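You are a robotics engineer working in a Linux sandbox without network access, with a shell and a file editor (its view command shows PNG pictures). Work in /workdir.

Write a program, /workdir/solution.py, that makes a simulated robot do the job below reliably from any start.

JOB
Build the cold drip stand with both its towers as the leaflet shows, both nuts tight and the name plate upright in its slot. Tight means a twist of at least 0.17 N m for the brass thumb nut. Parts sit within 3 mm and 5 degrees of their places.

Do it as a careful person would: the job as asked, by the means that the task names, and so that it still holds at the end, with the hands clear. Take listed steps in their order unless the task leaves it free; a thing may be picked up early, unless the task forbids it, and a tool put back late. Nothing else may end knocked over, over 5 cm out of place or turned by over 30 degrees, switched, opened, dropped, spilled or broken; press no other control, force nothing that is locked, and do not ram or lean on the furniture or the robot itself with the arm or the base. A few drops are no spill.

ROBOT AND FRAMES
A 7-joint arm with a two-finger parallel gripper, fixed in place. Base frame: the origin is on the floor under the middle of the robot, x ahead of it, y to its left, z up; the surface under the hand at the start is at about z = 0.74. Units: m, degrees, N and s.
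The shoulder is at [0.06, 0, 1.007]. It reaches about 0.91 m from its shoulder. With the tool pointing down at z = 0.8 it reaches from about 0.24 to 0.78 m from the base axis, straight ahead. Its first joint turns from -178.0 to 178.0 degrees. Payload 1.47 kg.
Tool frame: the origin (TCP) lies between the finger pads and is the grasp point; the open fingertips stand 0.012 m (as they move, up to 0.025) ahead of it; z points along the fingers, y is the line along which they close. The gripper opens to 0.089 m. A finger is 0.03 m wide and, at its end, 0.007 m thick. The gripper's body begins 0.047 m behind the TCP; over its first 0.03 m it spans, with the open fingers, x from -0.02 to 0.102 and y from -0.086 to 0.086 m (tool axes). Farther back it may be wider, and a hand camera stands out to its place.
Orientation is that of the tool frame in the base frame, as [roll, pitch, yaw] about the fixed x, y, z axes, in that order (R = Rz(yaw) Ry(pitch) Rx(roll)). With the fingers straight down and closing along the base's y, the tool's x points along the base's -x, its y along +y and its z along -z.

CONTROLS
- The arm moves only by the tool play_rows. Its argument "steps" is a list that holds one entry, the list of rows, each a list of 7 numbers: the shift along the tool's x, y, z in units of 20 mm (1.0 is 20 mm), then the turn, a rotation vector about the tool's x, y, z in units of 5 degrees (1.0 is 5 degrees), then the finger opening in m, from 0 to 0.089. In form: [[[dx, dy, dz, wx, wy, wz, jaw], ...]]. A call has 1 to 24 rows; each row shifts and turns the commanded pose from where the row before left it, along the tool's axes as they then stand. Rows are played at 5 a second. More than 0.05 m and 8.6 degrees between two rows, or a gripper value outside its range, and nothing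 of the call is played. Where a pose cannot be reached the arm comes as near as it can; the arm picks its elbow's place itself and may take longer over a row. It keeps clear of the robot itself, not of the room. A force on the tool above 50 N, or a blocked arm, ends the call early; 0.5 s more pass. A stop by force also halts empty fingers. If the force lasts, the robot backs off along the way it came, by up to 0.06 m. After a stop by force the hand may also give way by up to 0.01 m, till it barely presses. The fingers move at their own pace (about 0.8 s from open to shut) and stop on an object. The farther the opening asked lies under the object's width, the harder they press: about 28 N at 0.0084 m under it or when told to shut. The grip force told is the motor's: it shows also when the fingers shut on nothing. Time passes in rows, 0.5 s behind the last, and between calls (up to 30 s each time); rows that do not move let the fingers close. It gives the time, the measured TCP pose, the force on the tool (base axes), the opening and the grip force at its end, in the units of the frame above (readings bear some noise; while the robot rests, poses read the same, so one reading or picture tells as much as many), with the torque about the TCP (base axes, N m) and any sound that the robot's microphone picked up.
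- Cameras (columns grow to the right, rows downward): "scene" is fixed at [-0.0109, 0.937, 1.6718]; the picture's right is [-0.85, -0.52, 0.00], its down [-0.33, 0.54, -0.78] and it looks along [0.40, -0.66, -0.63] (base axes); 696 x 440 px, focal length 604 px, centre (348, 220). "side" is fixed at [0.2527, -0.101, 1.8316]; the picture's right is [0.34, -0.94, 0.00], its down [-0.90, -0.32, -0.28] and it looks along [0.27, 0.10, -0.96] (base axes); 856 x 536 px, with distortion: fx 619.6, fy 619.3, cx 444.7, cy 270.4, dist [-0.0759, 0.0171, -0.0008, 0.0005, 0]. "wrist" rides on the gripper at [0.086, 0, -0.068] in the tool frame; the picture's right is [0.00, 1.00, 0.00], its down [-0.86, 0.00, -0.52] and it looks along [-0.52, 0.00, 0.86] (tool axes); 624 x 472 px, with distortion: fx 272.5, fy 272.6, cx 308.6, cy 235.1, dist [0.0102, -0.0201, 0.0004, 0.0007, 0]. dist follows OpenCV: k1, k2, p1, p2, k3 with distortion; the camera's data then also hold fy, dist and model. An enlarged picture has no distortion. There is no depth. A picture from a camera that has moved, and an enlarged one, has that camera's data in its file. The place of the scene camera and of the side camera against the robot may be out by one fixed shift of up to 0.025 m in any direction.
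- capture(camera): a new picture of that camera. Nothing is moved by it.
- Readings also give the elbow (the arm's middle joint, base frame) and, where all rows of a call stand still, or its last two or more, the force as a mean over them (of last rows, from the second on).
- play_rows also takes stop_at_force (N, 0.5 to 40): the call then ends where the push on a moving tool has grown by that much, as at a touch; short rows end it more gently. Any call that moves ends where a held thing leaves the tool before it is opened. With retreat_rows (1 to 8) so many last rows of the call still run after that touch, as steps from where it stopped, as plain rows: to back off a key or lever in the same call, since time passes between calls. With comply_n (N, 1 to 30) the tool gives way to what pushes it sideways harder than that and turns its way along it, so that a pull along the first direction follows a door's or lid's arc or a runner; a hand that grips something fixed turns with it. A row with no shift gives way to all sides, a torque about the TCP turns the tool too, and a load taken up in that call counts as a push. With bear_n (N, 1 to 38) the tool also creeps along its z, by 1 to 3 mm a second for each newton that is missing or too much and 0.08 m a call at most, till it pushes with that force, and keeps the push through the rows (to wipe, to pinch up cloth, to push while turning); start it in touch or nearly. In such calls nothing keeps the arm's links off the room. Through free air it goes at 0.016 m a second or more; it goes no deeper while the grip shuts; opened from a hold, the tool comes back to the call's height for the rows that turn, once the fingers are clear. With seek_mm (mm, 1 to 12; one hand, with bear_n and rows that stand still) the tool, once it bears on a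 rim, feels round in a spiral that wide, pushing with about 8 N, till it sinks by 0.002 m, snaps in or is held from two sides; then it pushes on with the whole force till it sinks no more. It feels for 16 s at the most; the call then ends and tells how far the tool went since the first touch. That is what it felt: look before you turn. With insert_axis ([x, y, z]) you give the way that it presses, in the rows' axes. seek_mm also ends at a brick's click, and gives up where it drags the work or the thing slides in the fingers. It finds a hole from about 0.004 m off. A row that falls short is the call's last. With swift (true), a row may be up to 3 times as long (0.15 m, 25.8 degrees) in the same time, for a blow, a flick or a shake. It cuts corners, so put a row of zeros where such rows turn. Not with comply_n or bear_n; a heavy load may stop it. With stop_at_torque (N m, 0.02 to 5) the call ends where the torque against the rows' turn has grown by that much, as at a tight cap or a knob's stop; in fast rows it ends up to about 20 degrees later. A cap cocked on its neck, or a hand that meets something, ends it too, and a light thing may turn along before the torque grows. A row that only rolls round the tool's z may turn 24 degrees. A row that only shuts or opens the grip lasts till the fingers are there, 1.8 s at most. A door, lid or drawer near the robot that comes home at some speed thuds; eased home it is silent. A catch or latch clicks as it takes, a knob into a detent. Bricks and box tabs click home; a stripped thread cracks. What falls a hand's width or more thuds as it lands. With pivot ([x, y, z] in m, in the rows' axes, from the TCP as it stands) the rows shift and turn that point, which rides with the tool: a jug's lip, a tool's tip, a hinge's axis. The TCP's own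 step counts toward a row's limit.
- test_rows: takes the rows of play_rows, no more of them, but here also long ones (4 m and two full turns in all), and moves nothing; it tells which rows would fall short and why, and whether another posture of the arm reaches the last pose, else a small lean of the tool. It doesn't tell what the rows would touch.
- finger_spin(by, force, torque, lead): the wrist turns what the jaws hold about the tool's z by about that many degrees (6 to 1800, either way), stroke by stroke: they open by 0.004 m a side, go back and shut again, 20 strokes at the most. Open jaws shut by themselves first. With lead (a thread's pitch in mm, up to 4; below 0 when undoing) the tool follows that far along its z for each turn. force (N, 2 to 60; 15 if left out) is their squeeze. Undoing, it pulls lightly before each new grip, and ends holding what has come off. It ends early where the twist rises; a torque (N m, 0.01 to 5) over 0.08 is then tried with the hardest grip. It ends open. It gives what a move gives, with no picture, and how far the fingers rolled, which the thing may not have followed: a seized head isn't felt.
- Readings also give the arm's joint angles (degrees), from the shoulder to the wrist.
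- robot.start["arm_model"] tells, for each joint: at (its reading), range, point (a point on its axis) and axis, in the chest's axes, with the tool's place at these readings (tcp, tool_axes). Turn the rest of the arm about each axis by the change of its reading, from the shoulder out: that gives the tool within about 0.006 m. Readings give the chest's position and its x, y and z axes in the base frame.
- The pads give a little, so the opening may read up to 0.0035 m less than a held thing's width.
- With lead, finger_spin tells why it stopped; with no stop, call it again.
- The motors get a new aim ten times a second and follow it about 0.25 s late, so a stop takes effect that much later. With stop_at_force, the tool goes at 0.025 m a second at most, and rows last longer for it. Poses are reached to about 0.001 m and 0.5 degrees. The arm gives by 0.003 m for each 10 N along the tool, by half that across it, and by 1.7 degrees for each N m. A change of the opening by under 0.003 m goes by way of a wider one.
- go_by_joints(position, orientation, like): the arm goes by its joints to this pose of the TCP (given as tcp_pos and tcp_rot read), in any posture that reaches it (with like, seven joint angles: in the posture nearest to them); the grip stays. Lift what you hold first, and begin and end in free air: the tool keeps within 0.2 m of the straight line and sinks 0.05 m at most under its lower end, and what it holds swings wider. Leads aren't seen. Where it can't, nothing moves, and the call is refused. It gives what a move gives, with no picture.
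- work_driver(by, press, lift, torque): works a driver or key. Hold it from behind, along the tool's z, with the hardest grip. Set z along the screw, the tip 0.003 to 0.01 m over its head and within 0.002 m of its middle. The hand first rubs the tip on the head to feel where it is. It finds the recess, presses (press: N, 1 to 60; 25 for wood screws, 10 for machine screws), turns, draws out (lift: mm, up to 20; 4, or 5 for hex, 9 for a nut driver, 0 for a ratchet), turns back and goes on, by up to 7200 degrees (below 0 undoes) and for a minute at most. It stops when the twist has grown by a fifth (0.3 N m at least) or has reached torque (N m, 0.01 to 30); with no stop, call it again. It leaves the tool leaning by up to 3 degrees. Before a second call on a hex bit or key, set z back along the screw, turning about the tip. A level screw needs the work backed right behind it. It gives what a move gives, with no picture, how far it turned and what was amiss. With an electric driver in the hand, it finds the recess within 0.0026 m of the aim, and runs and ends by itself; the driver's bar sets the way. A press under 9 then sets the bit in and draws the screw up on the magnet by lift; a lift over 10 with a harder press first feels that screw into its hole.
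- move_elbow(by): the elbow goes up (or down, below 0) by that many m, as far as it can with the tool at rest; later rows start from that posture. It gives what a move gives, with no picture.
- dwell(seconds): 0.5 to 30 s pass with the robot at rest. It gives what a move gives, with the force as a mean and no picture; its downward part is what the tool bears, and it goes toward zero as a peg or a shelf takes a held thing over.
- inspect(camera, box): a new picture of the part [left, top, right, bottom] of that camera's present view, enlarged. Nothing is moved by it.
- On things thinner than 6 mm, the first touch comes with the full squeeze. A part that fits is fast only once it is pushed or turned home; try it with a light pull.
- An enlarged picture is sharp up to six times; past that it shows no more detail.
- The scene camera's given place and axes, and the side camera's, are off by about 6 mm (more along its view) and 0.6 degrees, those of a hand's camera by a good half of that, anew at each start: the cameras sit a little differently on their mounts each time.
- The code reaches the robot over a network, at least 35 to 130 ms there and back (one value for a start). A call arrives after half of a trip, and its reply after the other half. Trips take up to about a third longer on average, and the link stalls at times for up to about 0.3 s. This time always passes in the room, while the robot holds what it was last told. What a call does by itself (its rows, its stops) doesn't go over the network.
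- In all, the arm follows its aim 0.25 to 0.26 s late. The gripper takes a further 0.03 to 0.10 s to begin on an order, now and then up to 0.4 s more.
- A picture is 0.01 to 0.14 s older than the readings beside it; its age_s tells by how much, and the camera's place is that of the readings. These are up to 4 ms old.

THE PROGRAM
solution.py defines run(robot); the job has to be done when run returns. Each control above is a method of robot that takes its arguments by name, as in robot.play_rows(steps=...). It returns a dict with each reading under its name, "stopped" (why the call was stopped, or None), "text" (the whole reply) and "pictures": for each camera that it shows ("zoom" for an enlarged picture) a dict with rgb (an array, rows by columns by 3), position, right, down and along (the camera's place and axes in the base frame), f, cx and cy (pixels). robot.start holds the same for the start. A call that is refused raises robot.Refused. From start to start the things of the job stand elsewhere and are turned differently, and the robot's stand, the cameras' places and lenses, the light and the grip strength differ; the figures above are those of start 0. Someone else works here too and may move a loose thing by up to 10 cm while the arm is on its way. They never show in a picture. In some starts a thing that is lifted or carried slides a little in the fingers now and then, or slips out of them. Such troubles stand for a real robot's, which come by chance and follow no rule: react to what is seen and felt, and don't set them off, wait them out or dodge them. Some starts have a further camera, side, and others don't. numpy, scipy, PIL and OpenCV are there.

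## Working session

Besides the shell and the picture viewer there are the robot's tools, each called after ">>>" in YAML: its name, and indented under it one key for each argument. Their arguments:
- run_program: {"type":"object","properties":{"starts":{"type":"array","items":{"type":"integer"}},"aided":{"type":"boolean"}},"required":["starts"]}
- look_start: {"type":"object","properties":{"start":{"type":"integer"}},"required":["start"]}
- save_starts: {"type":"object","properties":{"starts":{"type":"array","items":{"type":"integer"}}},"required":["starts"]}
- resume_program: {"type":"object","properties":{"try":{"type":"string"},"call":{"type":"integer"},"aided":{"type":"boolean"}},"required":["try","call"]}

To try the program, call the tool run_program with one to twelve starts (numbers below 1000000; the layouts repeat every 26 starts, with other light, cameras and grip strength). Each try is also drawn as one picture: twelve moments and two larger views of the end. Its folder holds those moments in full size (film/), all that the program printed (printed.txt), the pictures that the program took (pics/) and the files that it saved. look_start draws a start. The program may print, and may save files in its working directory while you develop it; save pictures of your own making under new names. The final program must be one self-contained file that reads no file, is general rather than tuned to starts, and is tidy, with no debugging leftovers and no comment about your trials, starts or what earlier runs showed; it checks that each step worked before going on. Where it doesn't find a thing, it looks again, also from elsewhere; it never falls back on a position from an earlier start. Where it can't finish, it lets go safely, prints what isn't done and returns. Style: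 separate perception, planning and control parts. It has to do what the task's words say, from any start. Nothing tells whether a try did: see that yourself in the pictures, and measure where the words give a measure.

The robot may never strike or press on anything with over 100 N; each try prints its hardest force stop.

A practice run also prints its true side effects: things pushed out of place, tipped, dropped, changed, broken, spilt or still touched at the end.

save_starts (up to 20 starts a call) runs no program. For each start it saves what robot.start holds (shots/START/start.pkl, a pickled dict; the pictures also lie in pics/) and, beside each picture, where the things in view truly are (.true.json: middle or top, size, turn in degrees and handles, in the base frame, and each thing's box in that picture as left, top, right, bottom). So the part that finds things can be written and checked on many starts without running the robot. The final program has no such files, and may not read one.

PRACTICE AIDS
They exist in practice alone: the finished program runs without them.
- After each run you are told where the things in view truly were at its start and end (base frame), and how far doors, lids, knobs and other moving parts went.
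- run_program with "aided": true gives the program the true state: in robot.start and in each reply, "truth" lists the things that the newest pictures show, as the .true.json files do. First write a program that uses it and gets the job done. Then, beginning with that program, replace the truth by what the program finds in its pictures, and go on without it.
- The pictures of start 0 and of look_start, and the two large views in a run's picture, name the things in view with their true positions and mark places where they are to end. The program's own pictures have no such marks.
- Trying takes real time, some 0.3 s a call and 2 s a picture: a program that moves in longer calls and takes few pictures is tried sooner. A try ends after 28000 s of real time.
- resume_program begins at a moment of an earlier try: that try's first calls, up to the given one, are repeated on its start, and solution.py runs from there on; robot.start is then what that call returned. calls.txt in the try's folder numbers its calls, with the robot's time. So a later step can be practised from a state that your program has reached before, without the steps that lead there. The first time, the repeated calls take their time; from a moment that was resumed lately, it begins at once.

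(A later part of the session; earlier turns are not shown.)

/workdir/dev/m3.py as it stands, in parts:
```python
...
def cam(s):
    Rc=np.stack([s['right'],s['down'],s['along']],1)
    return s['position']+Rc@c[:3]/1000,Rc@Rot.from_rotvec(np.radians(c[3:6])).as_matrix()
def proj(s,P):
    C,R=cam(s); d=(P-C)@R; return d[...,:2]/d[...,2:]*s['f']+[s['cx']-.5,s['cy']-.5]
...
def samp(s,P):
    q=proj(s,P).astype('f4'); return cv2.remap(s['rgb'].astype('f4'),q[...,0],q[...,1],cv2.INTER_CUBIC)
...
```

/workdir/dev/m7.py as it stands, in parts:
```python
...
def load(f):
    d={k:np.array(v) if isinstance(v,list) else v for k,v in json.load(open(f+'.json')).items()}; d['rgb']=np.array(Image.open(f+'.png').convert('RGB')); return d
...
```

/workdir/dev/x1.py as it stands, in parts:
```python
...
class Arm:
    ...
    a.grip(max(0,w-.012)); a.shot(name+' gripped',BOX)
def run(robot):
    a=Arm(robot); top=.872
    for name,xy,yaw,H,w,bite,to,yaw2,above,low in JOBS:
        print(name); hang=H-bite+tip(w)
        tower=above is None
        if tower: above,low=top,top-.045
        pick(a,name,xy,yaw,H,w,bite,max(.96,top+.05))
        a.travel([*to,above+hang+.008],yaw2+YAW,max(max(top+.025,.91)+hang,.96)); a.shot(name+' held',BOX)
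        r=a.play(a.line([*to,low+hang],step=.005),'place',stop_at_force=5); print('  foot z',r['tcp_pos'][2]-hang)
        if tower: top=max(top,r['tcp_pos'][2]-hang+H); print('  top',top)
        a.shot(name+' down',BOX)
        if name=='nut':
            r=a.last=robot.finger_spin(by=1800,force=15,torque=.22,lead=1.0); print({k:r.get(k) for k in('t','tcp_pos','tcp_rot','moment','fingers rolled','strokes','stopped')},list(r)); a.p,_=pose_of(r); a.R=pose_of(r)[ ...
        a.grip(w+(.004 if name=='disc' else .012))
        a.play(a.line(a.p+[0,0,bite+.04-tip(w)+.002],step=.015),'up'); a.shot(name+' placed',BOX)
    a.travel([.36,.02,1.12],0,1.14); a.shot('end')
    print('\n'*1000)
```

View /workdir/pics/a.png

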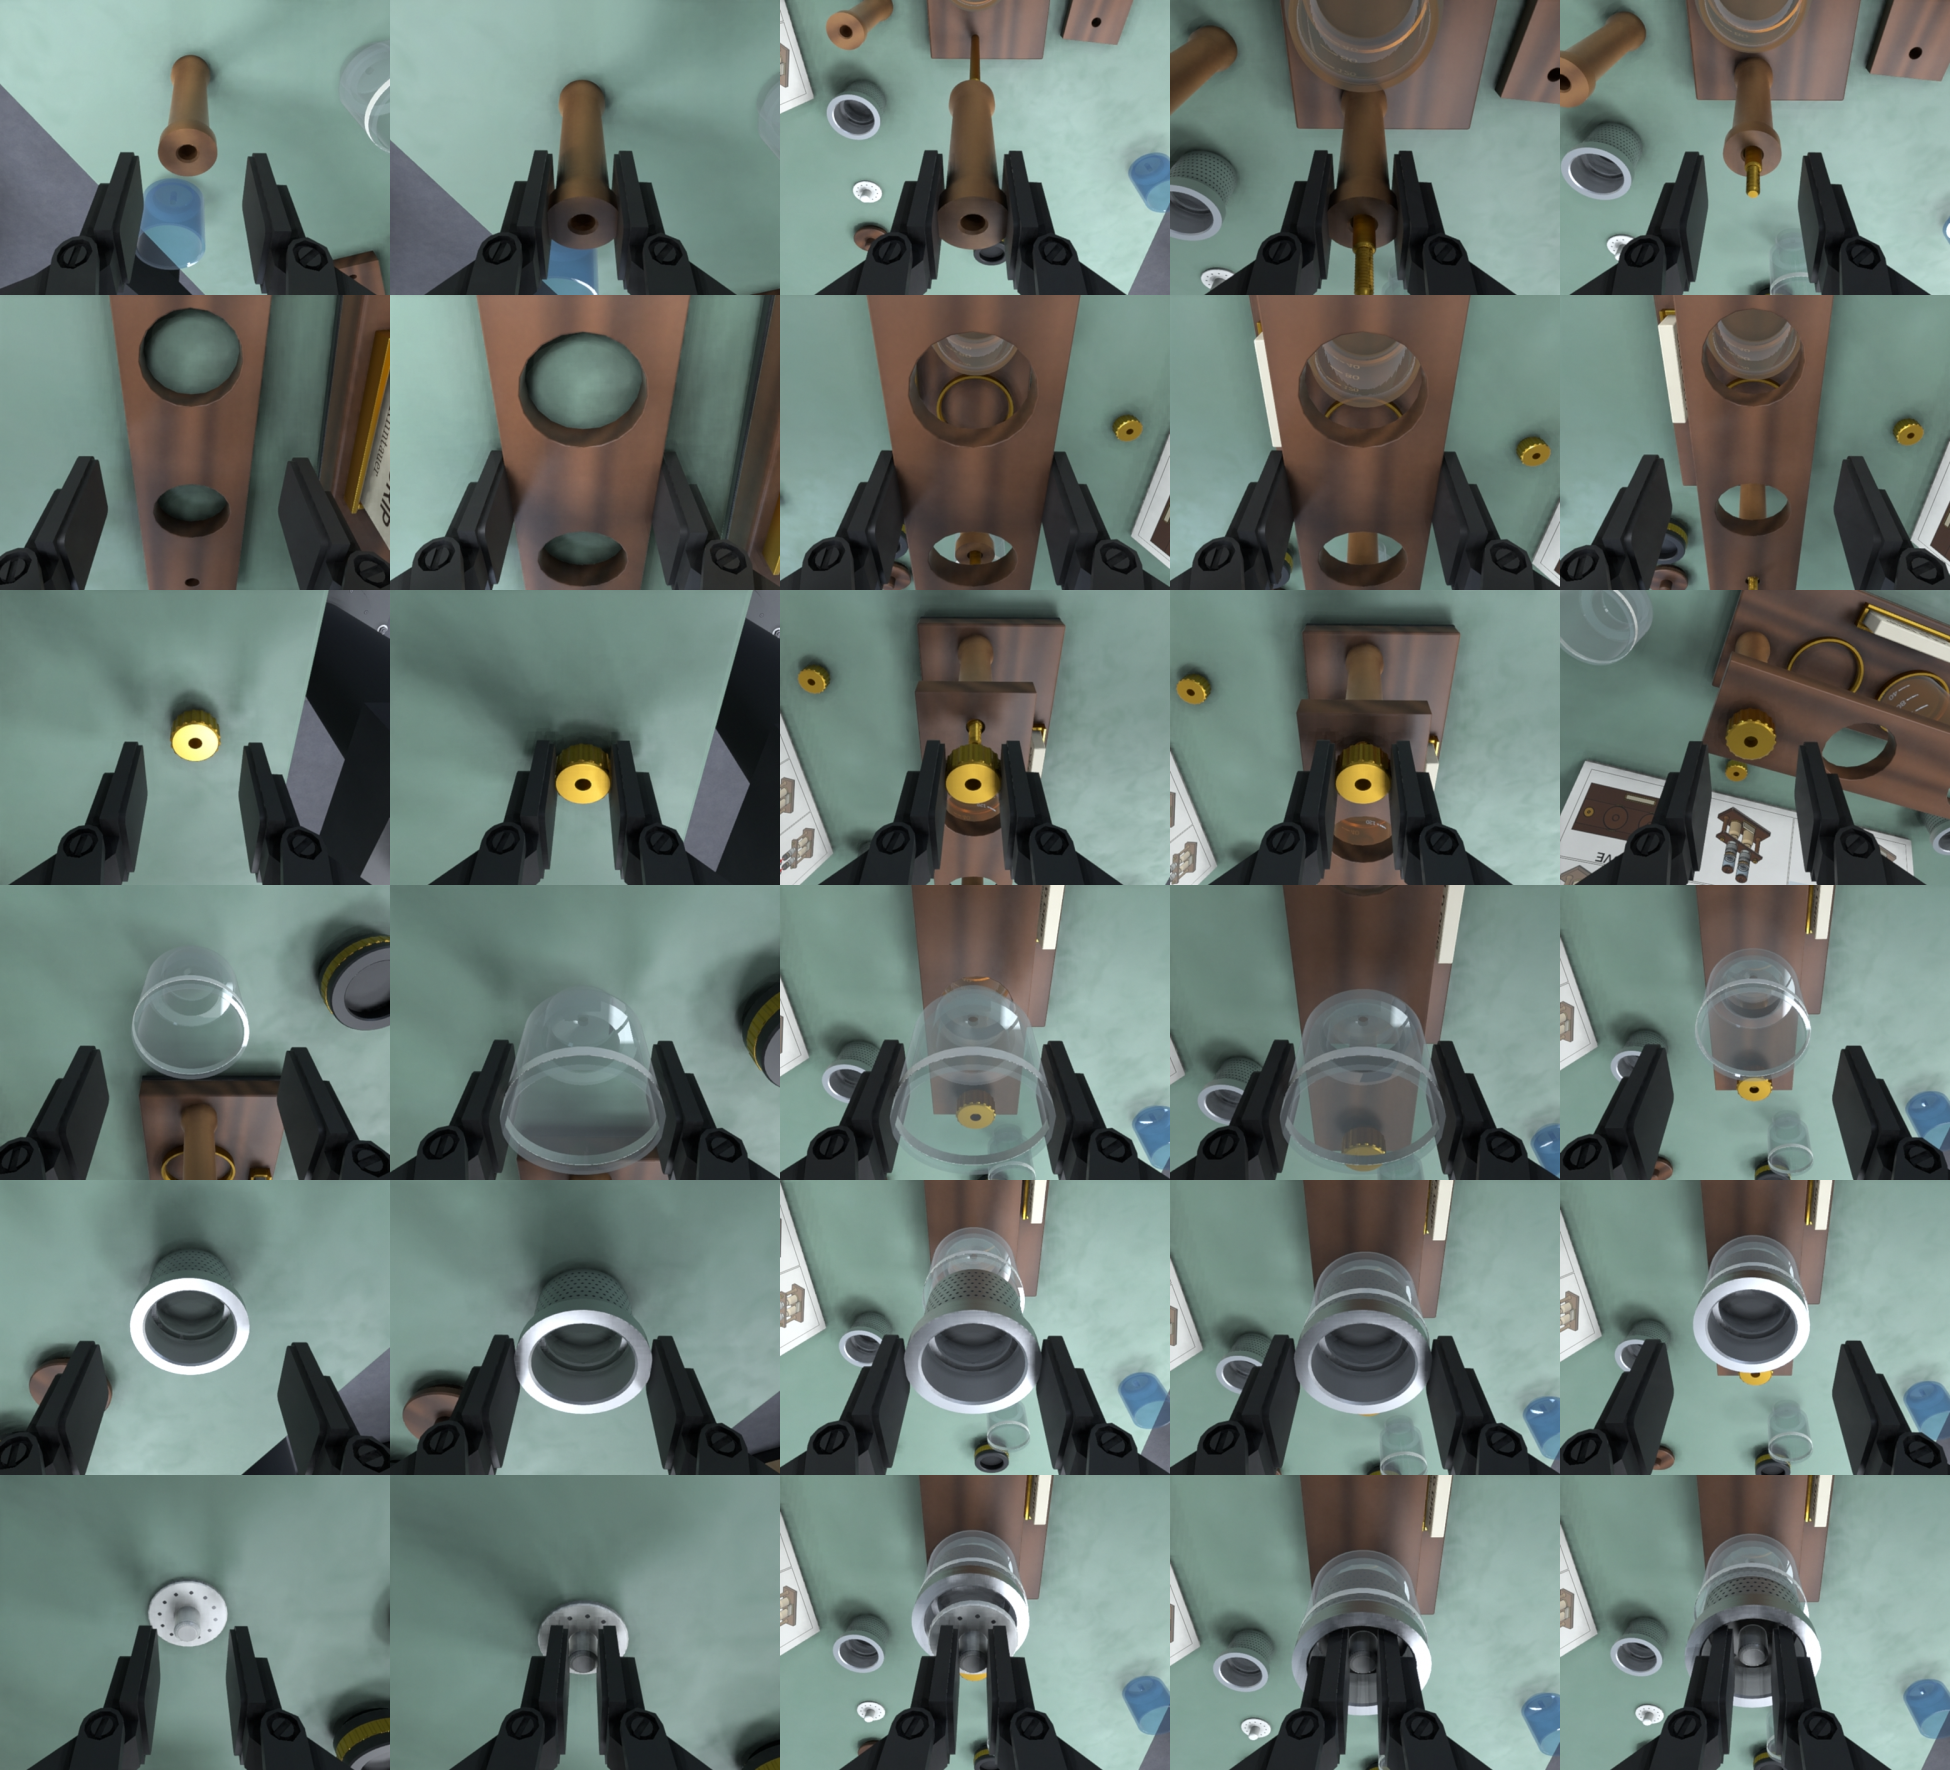

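```bash
cd /workdir
cat > dev/m10.py <<'E'
import sys; sys.path.insert(0,'dev')
from m3 import *
T=pickle.load(open('runs/011_start0/shots.pkl','rb')); off=np.array([-.37,.88,.87])/1000
def unwrap(s,c,r,z0,z1,a0,res=.0001,span=70):
    A,Z=np.meshgrid(np.radians(a0+np.linspace(-span,span,440)),np.arange(z1,z0,-res))
    P=np.stack([c[0]+r*np.cos(A),c[1]+r*np.sin(A),Z],-1)+off
    im=np.clip(samp(s,P)*1.5,0,255).astype('u1').copy()
    for k in range(0,len(im),50): im[k,:20 if k%100 else 40]=(255,0,0); im[k,215:225]=(255,0,0)
    return im
ims=[unwrap(T[40],(.370,-.404),.021,.74,.794,120),unwrap(T[41],(.370,-.404),.021,.74,.794,120),unwrap(T[45],(.536,-.292),.0063,.74,.794,-90),unwrap(T[50],(.413,-.200),.028,.74,.794,-90)]
B=np.hstack([cv2.resize(T[i]['rgb'][100:471,130:500],(586,586),interpolation=cv2.INTER_CUBIC) for i in (41,46,48)])
B=np.clip(B*1.4,0,255).astype('u1')
cv2.imwrite('pics/a.png',np.vstack([np.hstack(ims)[:,:1758],B])[...,::-1])
E
python3 dev/m10.py
```

```text
(no output)
```

View /workdir/pics/a.png

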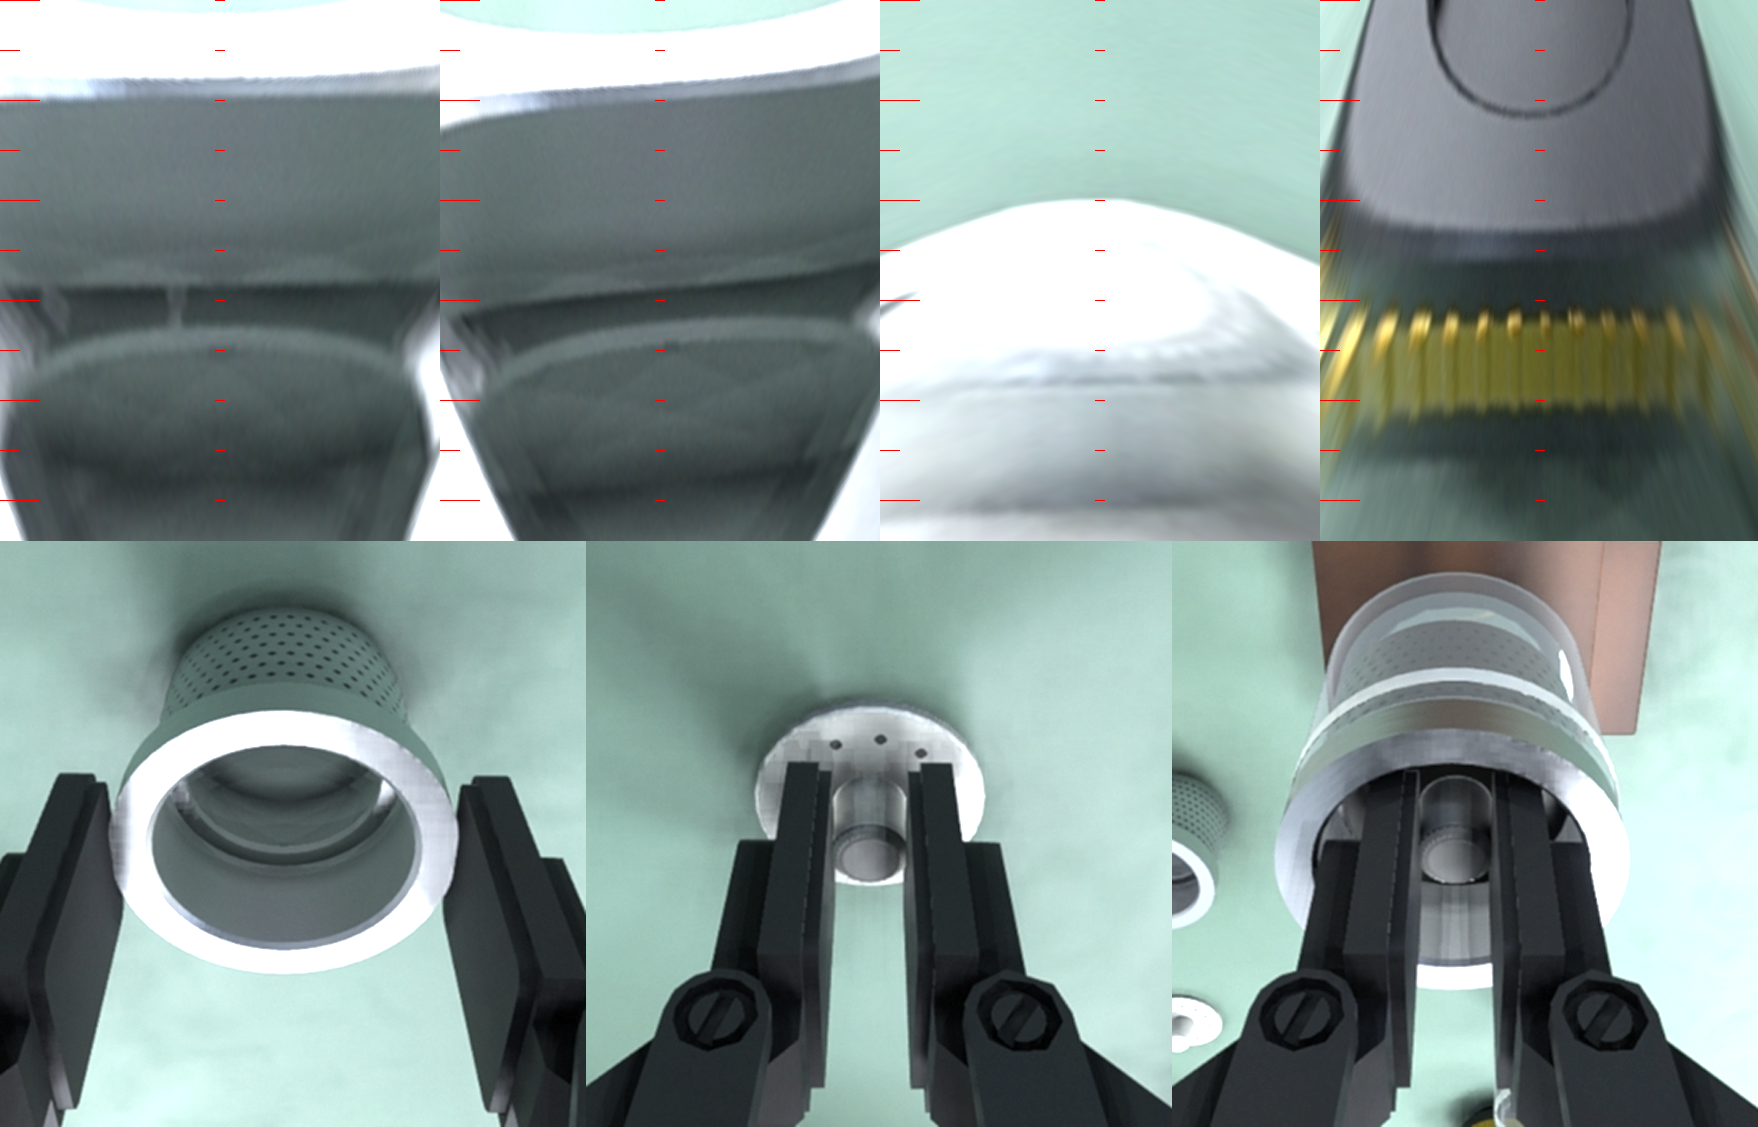

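```bash
cd /workdir
python3 - <<'E'
import pickle
S=pickle.load(open('/workdir/runs/011_start0/shots.pkl','rb'))
seen={}
for i,s in enumerate(S):
    T=s['truth']; T=T['things'] if isinstance(T,dict) else T
    for t in T:
        if not any(k in t['name'] for k in('carafe','column','glass','basket','disc','valve','tank')):
            key=(t['name'],tuple(t['centre']))
            if key not in seen: seen[key]=1; print(i,s['tag'],{k:v for k,v in t.items() if k!='box'})
E
grep -n finger_spin runs/011_start0/calls.txt; sed -n 92,100p runs/011_start0/calls.txt
```

```text
78:78 187.9 s finger_spin
92:92 267.4 s finger_spin
92 267.4 s finger_spin
93 268.2 s play_rows
94 269.2 s play_rows
95 269.2 s inspect
96 272.9 s play_rows
97 273.0 s inspect
98 275.6 s play_rows
99 276.7 s play_rows
100 276.8 s inspect
```

```bash
cd /workdir && python3 - <<'E'
s=open('dev/x1.py').read()
s=s[:s.index('def run(robot):')]+'''
def show(r): print({k:v for k,v in r.items() if k not in('text','truth','pictures','chest axes','chest position','elbow','joint angles')})
def run(robot):
    a=Arm(robot)
    for i in range(3):
        r=robot.finger_spin(by=1800,force=15,torque=.22,lead=1.0); show(r)
        if r['stopped']: break
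    print(r['text'])
    def row(wz,jaw,n=1,**k):
        r=robot.play_rows(steps=[[[0,0,0,0,0,wz/5,jaw]]*n],**k); print('row',wz,n,k,r['tcp_rot'],r['joint angles'][6],r['moment'],r['ft_force'],r['gripper_width'],r['grip_force'],r['t'],r['stopped'],r.get('sound')); return r
    if r['joint angles'][6]>60: row(-20,.04,5)
    row(0,.008); row(0,.008,2)
    for k in range(24): row(1.,.008)
    row(0,.04)
    for tq in (.3,.4,.6):
        r=robot.finger_spin(by=180,force=15,torque=tq,lead=1.0); show(r)
    print('\\n'*1000)
'''
open('solution.py','w').write(s)
E
```

```text
(no output)
```

>>> resume_program:
  try: "011_start0"
  call: 92

```text
start 0: the program ran to its end; ended at 459 s after 32 calls; force stops 0; side effects: none; picture: runs/012_start0/film.png
truly, at the start (base frame, m): amber carafe middle [0.526, 0.249, 0.777], turned 93.0 degrees; wooden column middle [0.36, 0.401, 0.788], turned -54.0 degrees; clear brew glass middle [0.472, 0.342, 0.774], turned -94.0 degrees; steel filter basket middle [0.646, 0.209, 0.762], turned 23.0 degrees; white spreader disc middle [0.67, 0.357, 0.748], turned 82.0 degrees; black drip valve middle [0.49, 0.459, 0.754], turned -98.0 degrees; blue water tank middle [0.286, 0.305, 0.769], turned -129.0 degrees; wooden tank lid middle [0.677, 0.452, 0.752], turned 40.0 degrees; amber carafe middle [0.72, -0.318, 0.777], turned -60.0 degrees; wooden column middle [0.614, 0.102, 0.788], turned 71.0 degrees; clear brew glass middle [0.522, -0.197, 0.774], turned -138.0 degrees; steel filter basket middle [0.37, -0.404, 0.762], turned -166.0 degrees; white spreader disc middle [0.536, -0.292, 0.748], turned -97.0 degrees; black drip valve middle [0.413, -0.2, 0.754], turned -94.0 degrees; blue water tank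 middle [0.576, -0.436, 0.769], turned -118.0 degrees; wooden tank lid middle [0.403, -0.294, 0.752], turned -18.0 degrees
truly, at the end (base frame, m): amber carafe middle [0.517, 0.062, 0.801], turned 63.0 degrees; wooden column middle [0.517, 0.128, 0.812], turned 157.0 degrees; clear brew glass middle [0.472, 0.342, 0.774], turned -94.0 degrees; steel filter basket middle [0.646, 0.209, 0.762], turned 23.0 degrees; white spreader disc middle [0.67, 0.357, 0.748], turned 82.0 degrees; black drip valve middle [0.49, 0.459, 0.754], turned -98.0 degrees; blue water tank middle [0.286, 0.305, 0.769], turned -129.0 degrees; wooden tank lid middle [0.677, 0.452, 0.752], turned 40.0 degrees; amber carafe middle [0.72, -0.318, 0.777], turned -60.0 degrees; wooden column middle [0.516, -0.087, 0.812], turned 66.0 degrees; clear brew glass middle [0.522, -0.197, 0.774], turned -138.0 degrees; steel filter basket middle [0.37, -0.404, 0.762], turned -166.0 degrees; white spreader disc middle [0.536, -0.292, 0.748], turned -97.0 degrees; black drip valve middle [0.413, -0.2, 0.754], turned -94.0 degrees; blue water tank middle [0.576, -0.436, 0.769], turned -118.0 degrees; wooden tank lid middle [0.403, -0.294, 0.752], turned -18.0 degrees
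5] [1.0, -0.3, 0.2] 0.0239 27.6 360.1 None None
row 1.0 1 {} [-179.8, 0.0, 34.0] -17.8 [-0.01, -0.01, 0.19] [-0.6, 0.5, 0.1] 0.0239 28.2 360.9 None None
row 1.0 1 {} [-179.8, 0.0, 32.9] -16.8 [0.05, -0.05, 0.18] [-0.1, -1.3, -0.6] 0.0239 28.0 361.7 None None
row 1.0 1 {} [-179.8, -0.2, 32.2] -16.0 [0.05, -0.06, 0.15] [2.6, 1.0, -0.6] 0.0239 27.4 362.4 None None
row 1.0 1 {} [-179.7, 0.1, 30.8] -14.8 [0.04, 0.0, 0.14] [2.1, -0.7, 0.4] 0.0239 28.2 363.2 None None
row 1.0 1 {} [-179.8, -0.1, 30.0] -13.9 [0.04, 0.01, 0.13] [2.7, -1.8, -0.9] 0.0239 27.7 364.0 None None
row 0 1 {} [-179.8, -0.2, 29.5] -13.2 [0.01, 0.0, 0.0] [0.1, 0.4, 0.6] 0.0399 0.1 364.9 None None
{'stopped': None, 't': 413.4, 'tcp_pos': [0.5172, 0.1281, 0.908], 'tcp_rot': [-179.0, 0.3, 14.8], 'ft_force': [0.6, 1.3, 0.1], 'mean force': [0.16, -0.04, 0.04], 'moment': [0.04, -0.01, -0.01], 'gripper_width': 0.0364, 'grip_force': 0.0, 'fingers rolled': 180.0, 'strokes': 7}
{'stopped': None, 't': 432.6, 'tcp_pos': [0.5172, 0.1281, 0.9081], 'tcp_rot': [-179.1, 0.3, 15.2], 'ft_force': [-0.3, 0.3, 0.4], 'mean force': [-0.04, 0.05, -0.11], 'moment': [0.02, 0.02, 0.0], 'gripper_width': 0.0357, 'grip_force': 0.0, 'fingers rolled': 180.0, 'strokes': 3}
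{'stopped': None, 't': 459.4, 'tcp_pos': [0.5182, 0.1282, 0.9081], 'tcp_rot': [179.7, 1.2, -53.7], 'ft_force': [0.1, 0.0, 0.8], 'mean force': [-0.48, -0.62, 0.03], 'moment': [0.01, 0.01, 0.0], 'gripper_width': 0.0357, 'grip_force': 0.0, 'fingers rolled': 180.0, 'strokes': 4}
```

```bash
cd /workdir && grep -v '^$' runs/012_start0/printed.txt | cut -c1-400 | head -52
```

```text
{'stopped': 'the twist at the wrist rose to the torque asked for', 't': 341.7, 'tcp_pos': [0.5162, 0.1284, 0.9091], 'tcp_rot': [-179.9, 0.4, -46.5], 'ft_force': [-0.1, -0.2, 0.5], 'mean force': [0.19, -0.05, -0.1], 'moment': [0.02, 0.0, 0.04], 'gripper_width': 0.0364, 'grip_force': 0.2, 'fingers rolled': 1041.0, 'strokes': 8}
t: 341.7
tcp_pos: [0.5162, 0.1284, 0.9091]
tcp_rot: [-179.9, 0.4, -46.5]
ft_force: [-0.1, -0.2, 0.5]
mean force: [0.19, -0.05, -0.1]
moment: [0.02, 0.0, 0.04]
gripper_width: 0.0364
grip_force: 0.2
joint angles: [9.5, 4.6, 6.2, 121.4, -0.1, 54.0, 62.2]
elbow: [0.137, 0.0196, 1.2941]
chest position: [-0.0, 0.0002, 1.0069]
chest axes: [[1.0, 0.0, 0.0], [0.0, 1.0, 0.0], [0.0, 0.0, 1.0]]
fingers rolled: 1041.0
strokes: 8
stopped: the twist at the wrist rose to the torque asked for
row -20 5 {} [-179.6, 0.1, 53.7] -37.5 [0.02, -0.01, 0.01] [0.4, 0.0, -0.1] 0.0399 0.0 343.3 None None
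row 0 1 {} [-179.7, 0.0, 53.7] -37.5 [0.02, -0.01, -0.03] [1.4, -1.6, 0.1] 0.0234 27.6 344.5 None None
row 0 2 {} [-179.7, 0.0, 53.7] -37.5 [0.0, 0.03, -0.07] [2.2, -1.0, 0.2] 0.0234 28.2 345.4 None None
row 1.0 1 {} [-179.8, 0.0, 52.9] -36.7 [0.01, 0.0, 0.07] [1.7, 0.6, 0.4] 0.0234 28.4 346.2 None None
row 1.0 1 {} [-179.8, 0.0, 51.9] -35.7 [0.0, -0.02, 0.02] [0.1, -0.7, 0.5] 0.0234 28.0 347.0 None None
row 1.0 1 {} [-179.8, 0.0, 50.8] -34.5 [-0.03, -0.01, 0.07] [0.3, 0.2, 0.1] 0.0234 28.3 347.8 None None
row 1.0 1 {} [-179.8, 0.0, 49.9] -33.6 [-0.02, 0.01, 0.07] [-1.0, -0.1, 0.1] 0.0231 28.4 348.5 None None
row 1.0 1 {} [-179.8, -0.1, 49.0] -32.8 [0.04, -0.01, 0.08] [2.5, 1.9, 0.0] 0.0231 28.3 349.3 None None
row 1.0 1 {} [-179.9, -0.1, 48.0] -31.8 [0.03, -0.01, 0.14] [-0.2, 0.1, 0.2] 0.0231 27.8 350.1 None None
row 1.0 1 {} [-179.8, -0.2, 47.1] -31.0 [-0.02, -0.05, 0.19] [-0.4, -0.2, 2.3] 0.0231 27.3 350.8 None None
row 1.0 1 {} [-179.9, -0.4, 45.9] -29.9 [0.04, -0.01, 0.19] [3.1, 1.5, 0.1] 0.0231 27.8 351.6 None None
row 1.0 1 {} [-179.8, 0.1, 45.1] -28.8 [-0.06, -0.07, 0.18] [2.5, -1.4, -0.2] 0.0231 27.6 352.4 None None
row 1.0 1 {} [-179.6, 0.0, 44.0] -27.9 [-0.11, -0.09, 0.27] [2.1, -1.2, 0.0] 0.0231 27.7 353.1 None None
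row 1.0 1 {} [-179.8, 0.0, 43.0] -26.8 [-0.03, -0.02, 0.34] [2.2, -2.7, 0.6] 0.0235 28.3 353.9 None None
row 1.0 1 {} [-179.8, 0.0, 42.3] -26.1 [-0.06, 0.0, 0.21] [2.0, -1.8, -0.1] 0.0235 27.7 354.7 None None
row 1.0 1 {} [-179.9, 0.0, 41.3] -25.0 [-0.08, -0.04, 0.35] [1.2, -0.7, 0.1] 0.0235 28.0 355.5 None None
row 1.0 1 {} [-179.6, -0.2, 40.2] -24.3 [-0.02, -0.08, 0.28] [3.0, 1.2, 0.8] 0.0235 27.9 356.2 None None
row 1.0 1 {} [-179.7, 0.1, 39.0] -23.0 [-0.01, -0.05, 0.24] [0.7, -0.4, -0.1] 0.0235 27.8 357.0 None None
row 1.0 1 {} [-179.7, 0.0, 37.8] -21.7 [0.0, -0.02, 0.2] [1.1, -1.4, 0.3] 0.0235 27.7 357.8 None None
row 1.0 1 {} [-179.8, 0.0, 37.2] -21.0 [-0.02, 0.02, 0.21] [1.1, -1.3, 0.3] 0.0235 28.0 358.6 None None
row 1.0 1 {} [-179.8, 0.0, 36.0] -19.8 [-0.05, -0.02, 0.24] [-0.2, -0.8, -0.2] 0.0235 28.1 359.3 None None
row 1.0 1 {} [-179.8, 0.0, 35.0] -18.8 [-0.01, -0.02, 0.25] [1.0, -0.3, 0.2] 0.0239 27.6 360.1 None None
row 1.0 1 {} [-179.8, 0.0, 34.0] -17.8 [-0.01, -0.01, 0.19] [-0.6, 0.5, 0.1] 0.0239 28.2 360.9 None None
row 1.0 1 {} [-179.8, 0.0, 32.9] -16.8 [0.05, -0.05, 0.18] [-0.1, -1.3, -0.6] 0.0239 28.0 361.7 None None
row 1.0 1 {} [-179.8, -0.2, 32.2] -16.0 [0.05, -0.06, 0.15] [2.6, 1.0, -0.6] 0.0239 27.4 362.4 None None
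row 1.0 1 {} [-179.7, 0.1, 30.8] -14.8 [0.04, 0.0, 0.14] [2.1, -0.7, 0.4] 0.0239 28.2 363.2 None None
row 1.0 1 {} [-179.8, -0.1, 30.0] -13.9 [0.04, 0.01, 0.13] [2.7, -1.8, -0.9] 0.0239 27.7 364.0 None None
row 0 1 {} [-179.8, -0.2, 29.5] -13.2 [0.01, 0.0, 0.0] [0.1, 0.4, 0.6] 0.0399 0.1 364.9 None None
{'stopped': None, 't': 413.4, 'tcp_pos': [0.5172, 0.1281, 0.908], 'tcp_rot': [-179.0, 0.3, 14.8], 'ft_force': [0.6, 1.3, 0.1], 'mean force': [0.16, -0.04, 0.04], 'moment': [0.04, -0.01, -0.01], 'gripper_width': 0.0364, 'grip_force': 0.0, 'fingers rolled': 180.0, 'strokes': 7}
{'stopped': None, 't': 432.6, 'tcp_pos': [0.5172, 0.1281, 0.9081], 'tcp_rot': [-179.1, 0.3, 15.2], 'ft_force': [-0.3, 0.3, 0.4], 'mean force': [-0.04, 0.05, -0.11], 'moment': [0.02, 0.02, 0.0], 'gripper_width': 0.0357, 'grip_force': 0.0, 'fingers rolled': 180.0, 'strokes': 3}
{'stopped': None, 't': 459.4, 'tcp_pos': [0.5182, 0.1282, 0.9081], 'tcp_rot': [179.7, 1.2, -53.7], 'ft_force': [0.1, 0.0, 0.8], 'mean force': [-0.48, -0.62, 0.03], 'moment': [0.01, 0.01, 0.0], 'gripper_width': 0.0357, 'grip_force': 0.0, 'fingers rolled': 180.0, 'strokes': 4}
```

View /workdir/runs/012_start0/film.png

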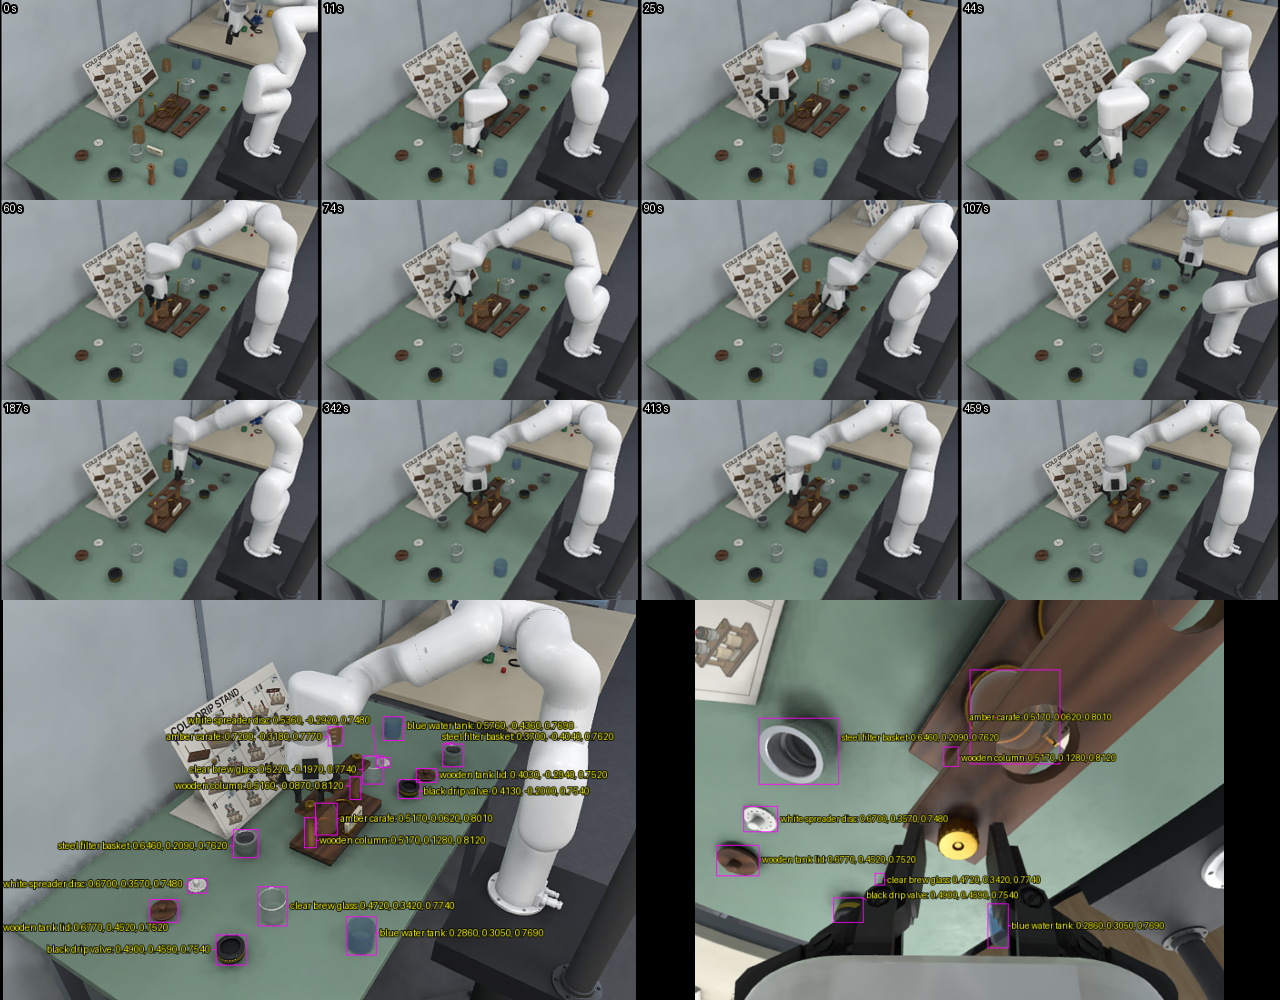

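```bash
cd /workdir
python3 - <<'E'
import pickle,numpy as np,cv2
from scipy.spatial.transform import Rotation as Rot
np.set_printoptions(suppress=True,precision=4,linewidth=200)
for st in list(range(0,26,3))+[43]:
    s=pickle.load(open(f'shots/{st}/start.pkl','rb')); w=s['pictures']['wrist']; R=Rot.from_euler('xyz',s['tcp_rot'],degrees=True).as_matrix()
    g=cv2.cvtColor(w['rgb'],cv2.COLOR_RGB2GRAY).astype('f4')
    print(st,w['rgb'].shape,w['f'],w['cx'],w['cy'],R.T@(w['position']-s['tcp_pos']),R.T@w['along'],s['chest position'],s['arm_model']['point'][1],s['tcp_pos'],s['tcp_rot'][2],list(s['pictures']))
E
```

```text
0 (472, 624, 3) 272.5 308.6 235.1 [ 0.0861  0.0009 -0.0696] [-0.5185  0.0012  0.8551] [-0.0, 0.0002, 1.0069] [0.06, 0.0, 0.0] [0.3634, -0.3625, 1.0309] -179.9 ['scene', 'wrist', 'side']
3 (472, 624, 3) 272.5 308.6 235.1 [ 0.0875 -0.0006 -0.0704] [-0.5174  0.0005  0.8558] [-0.0, 0.0001, 1.0068] [0.06, 0.0, 0.0] [0.376, 0.109, 1.0837] -180.0 ['scene', 'wrist', 'side']
6 (472, 624, 3) 272.5 308.6 235.1 [ 0.0858  0.0003 -0.0701] [-0.5173 -0.0015  0.8558] [0.0, 0.0, 1.0072] [0.06, 0.0, 0.0] [0.2323, 0.3278, 0.9927] -180.0 ['scene', 'wrist', 'side']
9 (472, 624, 3) 272.5 308.6 235.1 [ 0.0875  0.0011 -0.0709] [-0.5168  0.0008  0.8561] [0.0002, -0.0, 1.007] [0.06, 0.0, 0.0] [0.1761, -0.4855, 1.0585] -180.0 ['scene', 'wrist', 'side']
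12 (472, 624, 3) 272.5 308.6 235.1 [ 0.0873  0.0007 -0.0702] [-0.5168  0.0011  0.8561] [0.0, -0.0, 1.007] [0.06, 0.0, 0.0] [0.2297, 0.2972, 1.0345] -180.0 ['scene', 'wrist', 'side']
15 (472, 624, 3) 272.5 308.6 235.1 [ 0.0878 -0.0006 -0.0704] [-0.5172  0.0002  0.8558] [0.0, -0.0, 1.0069] [0.06, 0.0, 0.0] [0.4564, 0.0239, 1.0378] 180.0 ['scene', 'wrist', 'side']
18 (472, 624, 3) 272.5 308.6 235.1 [ 0.086   0.0007 -0.0704] [-0.5176  0.0001  0.8556] [0.0001, -0.0, 1.007] [0.06, 0.0, 0.0] [0.1619, -0.4016, 1.012] -179.9 ['scene', 'wrist', 'side']
21 (472, 624, 3) 272.5 308.6 235.1 [ 0.0877  0.0003 -0.0701] [-0.5166  0.0007  0.8562] [0.0, -0.0001, 1.007] [0.06, 0.0, 0.0] [0.3115, 0.3134, 1.0414] -180.0 ['scene', 'wrist', 'side']
24 (472, 624, 3) 272.5 308.6 235.1 [ 0.0871 -0.0006 -0.07  ] [-0.5179 -0.0011  0.8554] [-0.0002, 0.0, 1.0069] [0.06, 0.0, 0.0] [0.3748, 0.0553, 1.0922] -180.0 ['scene', 'wrist', 'side']
43 (472, 624, 3) 272.5 308.6 235.1 [ 0.0877  0.0005 -0.0705] [-0.5171 -0.0007  0.8559] [0.0001, -0.0, 1.0071] [0.06, 0.0, 0.0] [0.4581, -0.0669, 1.025] -180.0 ['scene', 'wrist', 'side']
```

```bash
cd /workdir && cat > dev/m11.py <<'E'
import sys; sys.path.insert(0,'dev')
from m3 import *
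T=pickle.load(open('runs/011_start0/shots.pkl','rb')); off=np.array([-.37,.88,.87])/1000
def field(s):
    L=cv2.GaussianBlur(np.log(s['rgb'].astype('f4')+12),(0,0),.9); gx=cv2.Sobel(L,-1,1,0)/8; gy=cv2.Sobel(L,-1,0,1)/8
    a,b,c=(gx*gx).sum(2),(gy*gy).sum(2),(gx*gy).sum(2); E=a+b; n=np.sqrt(E)*(np.sqrt(E)+.06)+1e-6
    return np.dstack([(a-b)/n,2*c/n])
def emap(s,c,R,Z,half=False):
    F=field(s); a=np.linspace(0,2*np.pi,72,endpoint=False); u=np.stack([np.cos(a),np.sin(a),0*a],1); t=np.stack([-u[:,1],u[:,0],0*a],1)
    P=np.r_[c,.74]+off+R[None,:,None,None]*u+Z[:,None,None,None]*np.array([0,0,1.])
    q=proj(s,P); d=proj(s,P+t*1e-4)-q; ph=2*np.arctan2(d[...,0],-d[...,1]); q=q.astype('f4').reshape(len(Z),-1,2)
    v=cv2.remap(F,q[...,0],q[...,1],cv2.INTER_LINEAR).reshape(*ph.shape,2); e=v[...,0]*np.cos(ph)+v[...,1]*np.sin(ph)
    if half:
        m=(((cam(s)[0]-P)*u).sum(-1)>0.01); return (e*m).sum(-1)/m.sum(-1)
    return e.mean(-1)
from scipy.ndimage import maximum_filter
for name,i,c,H in(('carafe',5,(.526,.249),75),('column',10,(.36,.401),96),('nut',25,(.2843,-.1509),16),('glass',35,(.522,-.197),68),('basket',40,(.37,-.404),44),('disc',45,(.536,-.292),17),('valve',50,(.413,-.2),29),('tank',55,(.286,.305),58),('lid',60,(.403,-.294),24)):
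    R=np.arange(.002,.031,.0002); Z=np.arange(-.002,H/1000+.004,.0003); c=np.array(c); best=(-1,)
    R0=R[::2]; Z0=np.array([H/1000 if name not in('disc','lid') else {'disc':.003,'lid':.012}[name]])
    for dx in np.arange(-.0009,.001,.0003):
        for dy in np.arange(-.0009,.001,.0003):
            best=max(best,(emap(T[i],c+[dx,dy],R,Z0).max(),dx,dy))
    c=c+best[1:]; print(name,np.round(np.array(best[1:])*1000,1))
    for half in(0,1):
        M=emap(T[i],c,R,Z,half); k=np.argwhere((M==maximum_filter(M,5))&(M>.16)); k=k[np.argsort(-M[k[:,0],k[:,1]])][:7]
        print('   ','near' if half else 'full',' '.join('r%.1f z%.1f %.2f |'%(R[b]*1000,Z[a]*1000,M[a,b]) for a,b in k))
ims=[cv2.resize(T[i]['rgb'][40:400,132:492],(460,460),interpolation=cv2.INTER_CUBIC) for i in (5,50,55,60,9,52,57,62)]
cv2.imwrite('pics/a.png',np.vstack([np.hstack(ims[:4]),np.hstack(ims[4:])])[...,::-1])
E
python3 dev/m11.py
```

```text
carafe [-0. -0.]
    full r23.0 z74.8 0.64 | r25.6 z3.7 0.58 | r27.4 z-0.2 0.56 | r21.2 z77.2 0.47 | r20.6 z75.1 0.43 | r21.4 z11.2 0.38 | r22.2 z73.0 0.37 |
    near r28.0 z1.6 0.55 | r27.8 z0.7 0.55 | r22.8 z74.5 0.53 | r20.2 z74.2 0.49 | r23.8 z76.6 0.47 | r25.4 z3.1 0.47 | r28.6 z30.7 0.46 |
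column [-0.3  0.9]
    full r4.4 z96.1 0.86 | r5.2 z97.3 0.75 | r3.4 z94.6 0.72 | r13.8 z97.0 0.70 | r14.4 z3.1 0.44 | r13.0 z87.1 0.30 | r14.2 z90.1 0.30 |
    near r4.4 z96.1 0.90 | r13.8 z0.7 0.80 | r17.2 z11.5 0.64 | r14.2 z97.6 0.55 | r13.6 z88.6 0.49 | r23.6 z30.7 0.37 | r24.4 z32.2 0.36 |
nut [-0. -0.]
    full r3.0 z16.0 0.93 | r10.8 z16.0 0.83 | r11.8 z4.9 0.41 | r7.6 z10.3 0.40 | r15.0 z10.6 0.34 | r4.2 z5.8 0.29 | r9.4 z-1.7 0.26 |
    near r3.0 z16.0 0.93 | r10.8 z16.0 0.87 | r11.8 z4.9 0.59 | r10.4 z0.4 0.58 | r8.0 z-2.0 0.47 | r13.6 z-2.0 0.39 | r16.2 z-2.0 0.29 |
glass [-0. -0.]
    full r28.2 z64.6 0.64 | r29.0 z66.7 0.63 | r28.2 z68.2 0.63 | r28.4 z59.8 0.58 | r29.0 z61.9 0.53 | r27.2 z65.5 0.50 | r27.0 z61.6 0.49 |
    near r28.4 z65.2 0.66 | r27.8 z58.6 0.64 | r28.6 z60.7 0.63 | r27.6 z63.1 0.60 | r26.6 z55.9 0.58 | r26.2 z60.1 0.54 | r25.4 z53.2 0.54 |
basket [-0.6  0.9]
    full r22.2 z43.9 0.83 | r28.2 z43.9 0.82 | r21.6 z42.4 0.80 | r18.2 z23.5 0.57 | r17.8 z22.0 0.53 | r25.6 z37.6 0.49 | r19.8 z26.2 0.47 |
    near r28.0 z43.3 0.88 | r22.4 z44.2 0.86 | r20.8 z40.9 0.78 | r18.4 z36.1 0.68 | r19.6 z38.8 0.65 | r24.8 z3.4 0.52 | r23.2 z-1.1 0.51 |
disc [-0.3 -0.3]
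    full r20.4 z2.8 0.79 | r21.6 z1.0 0.57 | r4.8 z18.1 0.37 | r17.4 z7.0 0.33 | r6.4 z20.2 0.33 | r6.6 z15.4 0.32 | r6.0 z16.6 0.32 |
    near r20.4 z3.1 0.84 | r21.2 z-0.5 0.56 | r5.0 z0.7 0.54 | r6.4 z3.1 0.54 | r7.0 z4.3 0.53 | r4.0 z16.6 0.41 | r5.6 z16.0 0.33 |
valve [-0.3 -0.9]
    full r19.4 z28.6 0.76 | r18.8 z29.5 0.75 | r26.8 z30.4 0.74 | r20.0 z30.1 0.74 | r27.8 z29.5 0.73 | r15.8 z22.6 0.53 | r20.6 z15.4 0.53 |
    near r26.8 z30.4 0.80 | r28.2 z15.7 0.72 | r20.0 z30.1 0.70 | r26.4 z10.9 0.65 | r25.4 z25.0 0.62 | r19.4 z30.7 0.61 | r18.6 z28.9 0.60 |
tank [ 0.3 -0.3]
    full r28.0 z58.0 0.46 | r25.2 z56.5 0.39 | r28.2 z9.4 0.34 | r27.6 z7.6 0.34 | r25.2 z11.5 0.33 | r26.8 z59.5 0.31 | r25.6 z13.3 0.27 |
    near r28.0 z9.4 0.57 | r27.8 z8.5 0.57 | r25.0 z56.2 0.39 | r25.2 z12.1 0.39 | r28.0 z57.7 0.36 | r28.4 z58.6 0.36 | r28.2 z20.2 0.28 |
lid [-0.3  0.3]
    full r6.4 z24.1 0.57 | r27.0 z12.1 0.57 | r28.0 z10.9 0.53 | r8.0 z22.3 0.48 | r8.2 z12.7 0.42 | r8.6 z3.7 0.37 | r28.2 z7.9 0.37 |
    near r6.6 z24.4 0.83 | r7.4 z10.9 0.77 | r27.2 z12.4 0.74 | r26.2 z7.0 0.63 | r6.6 z0.4 0.62 | r28.2 z11.5 0.62 | r27.8 z6.7 0.60 |
```

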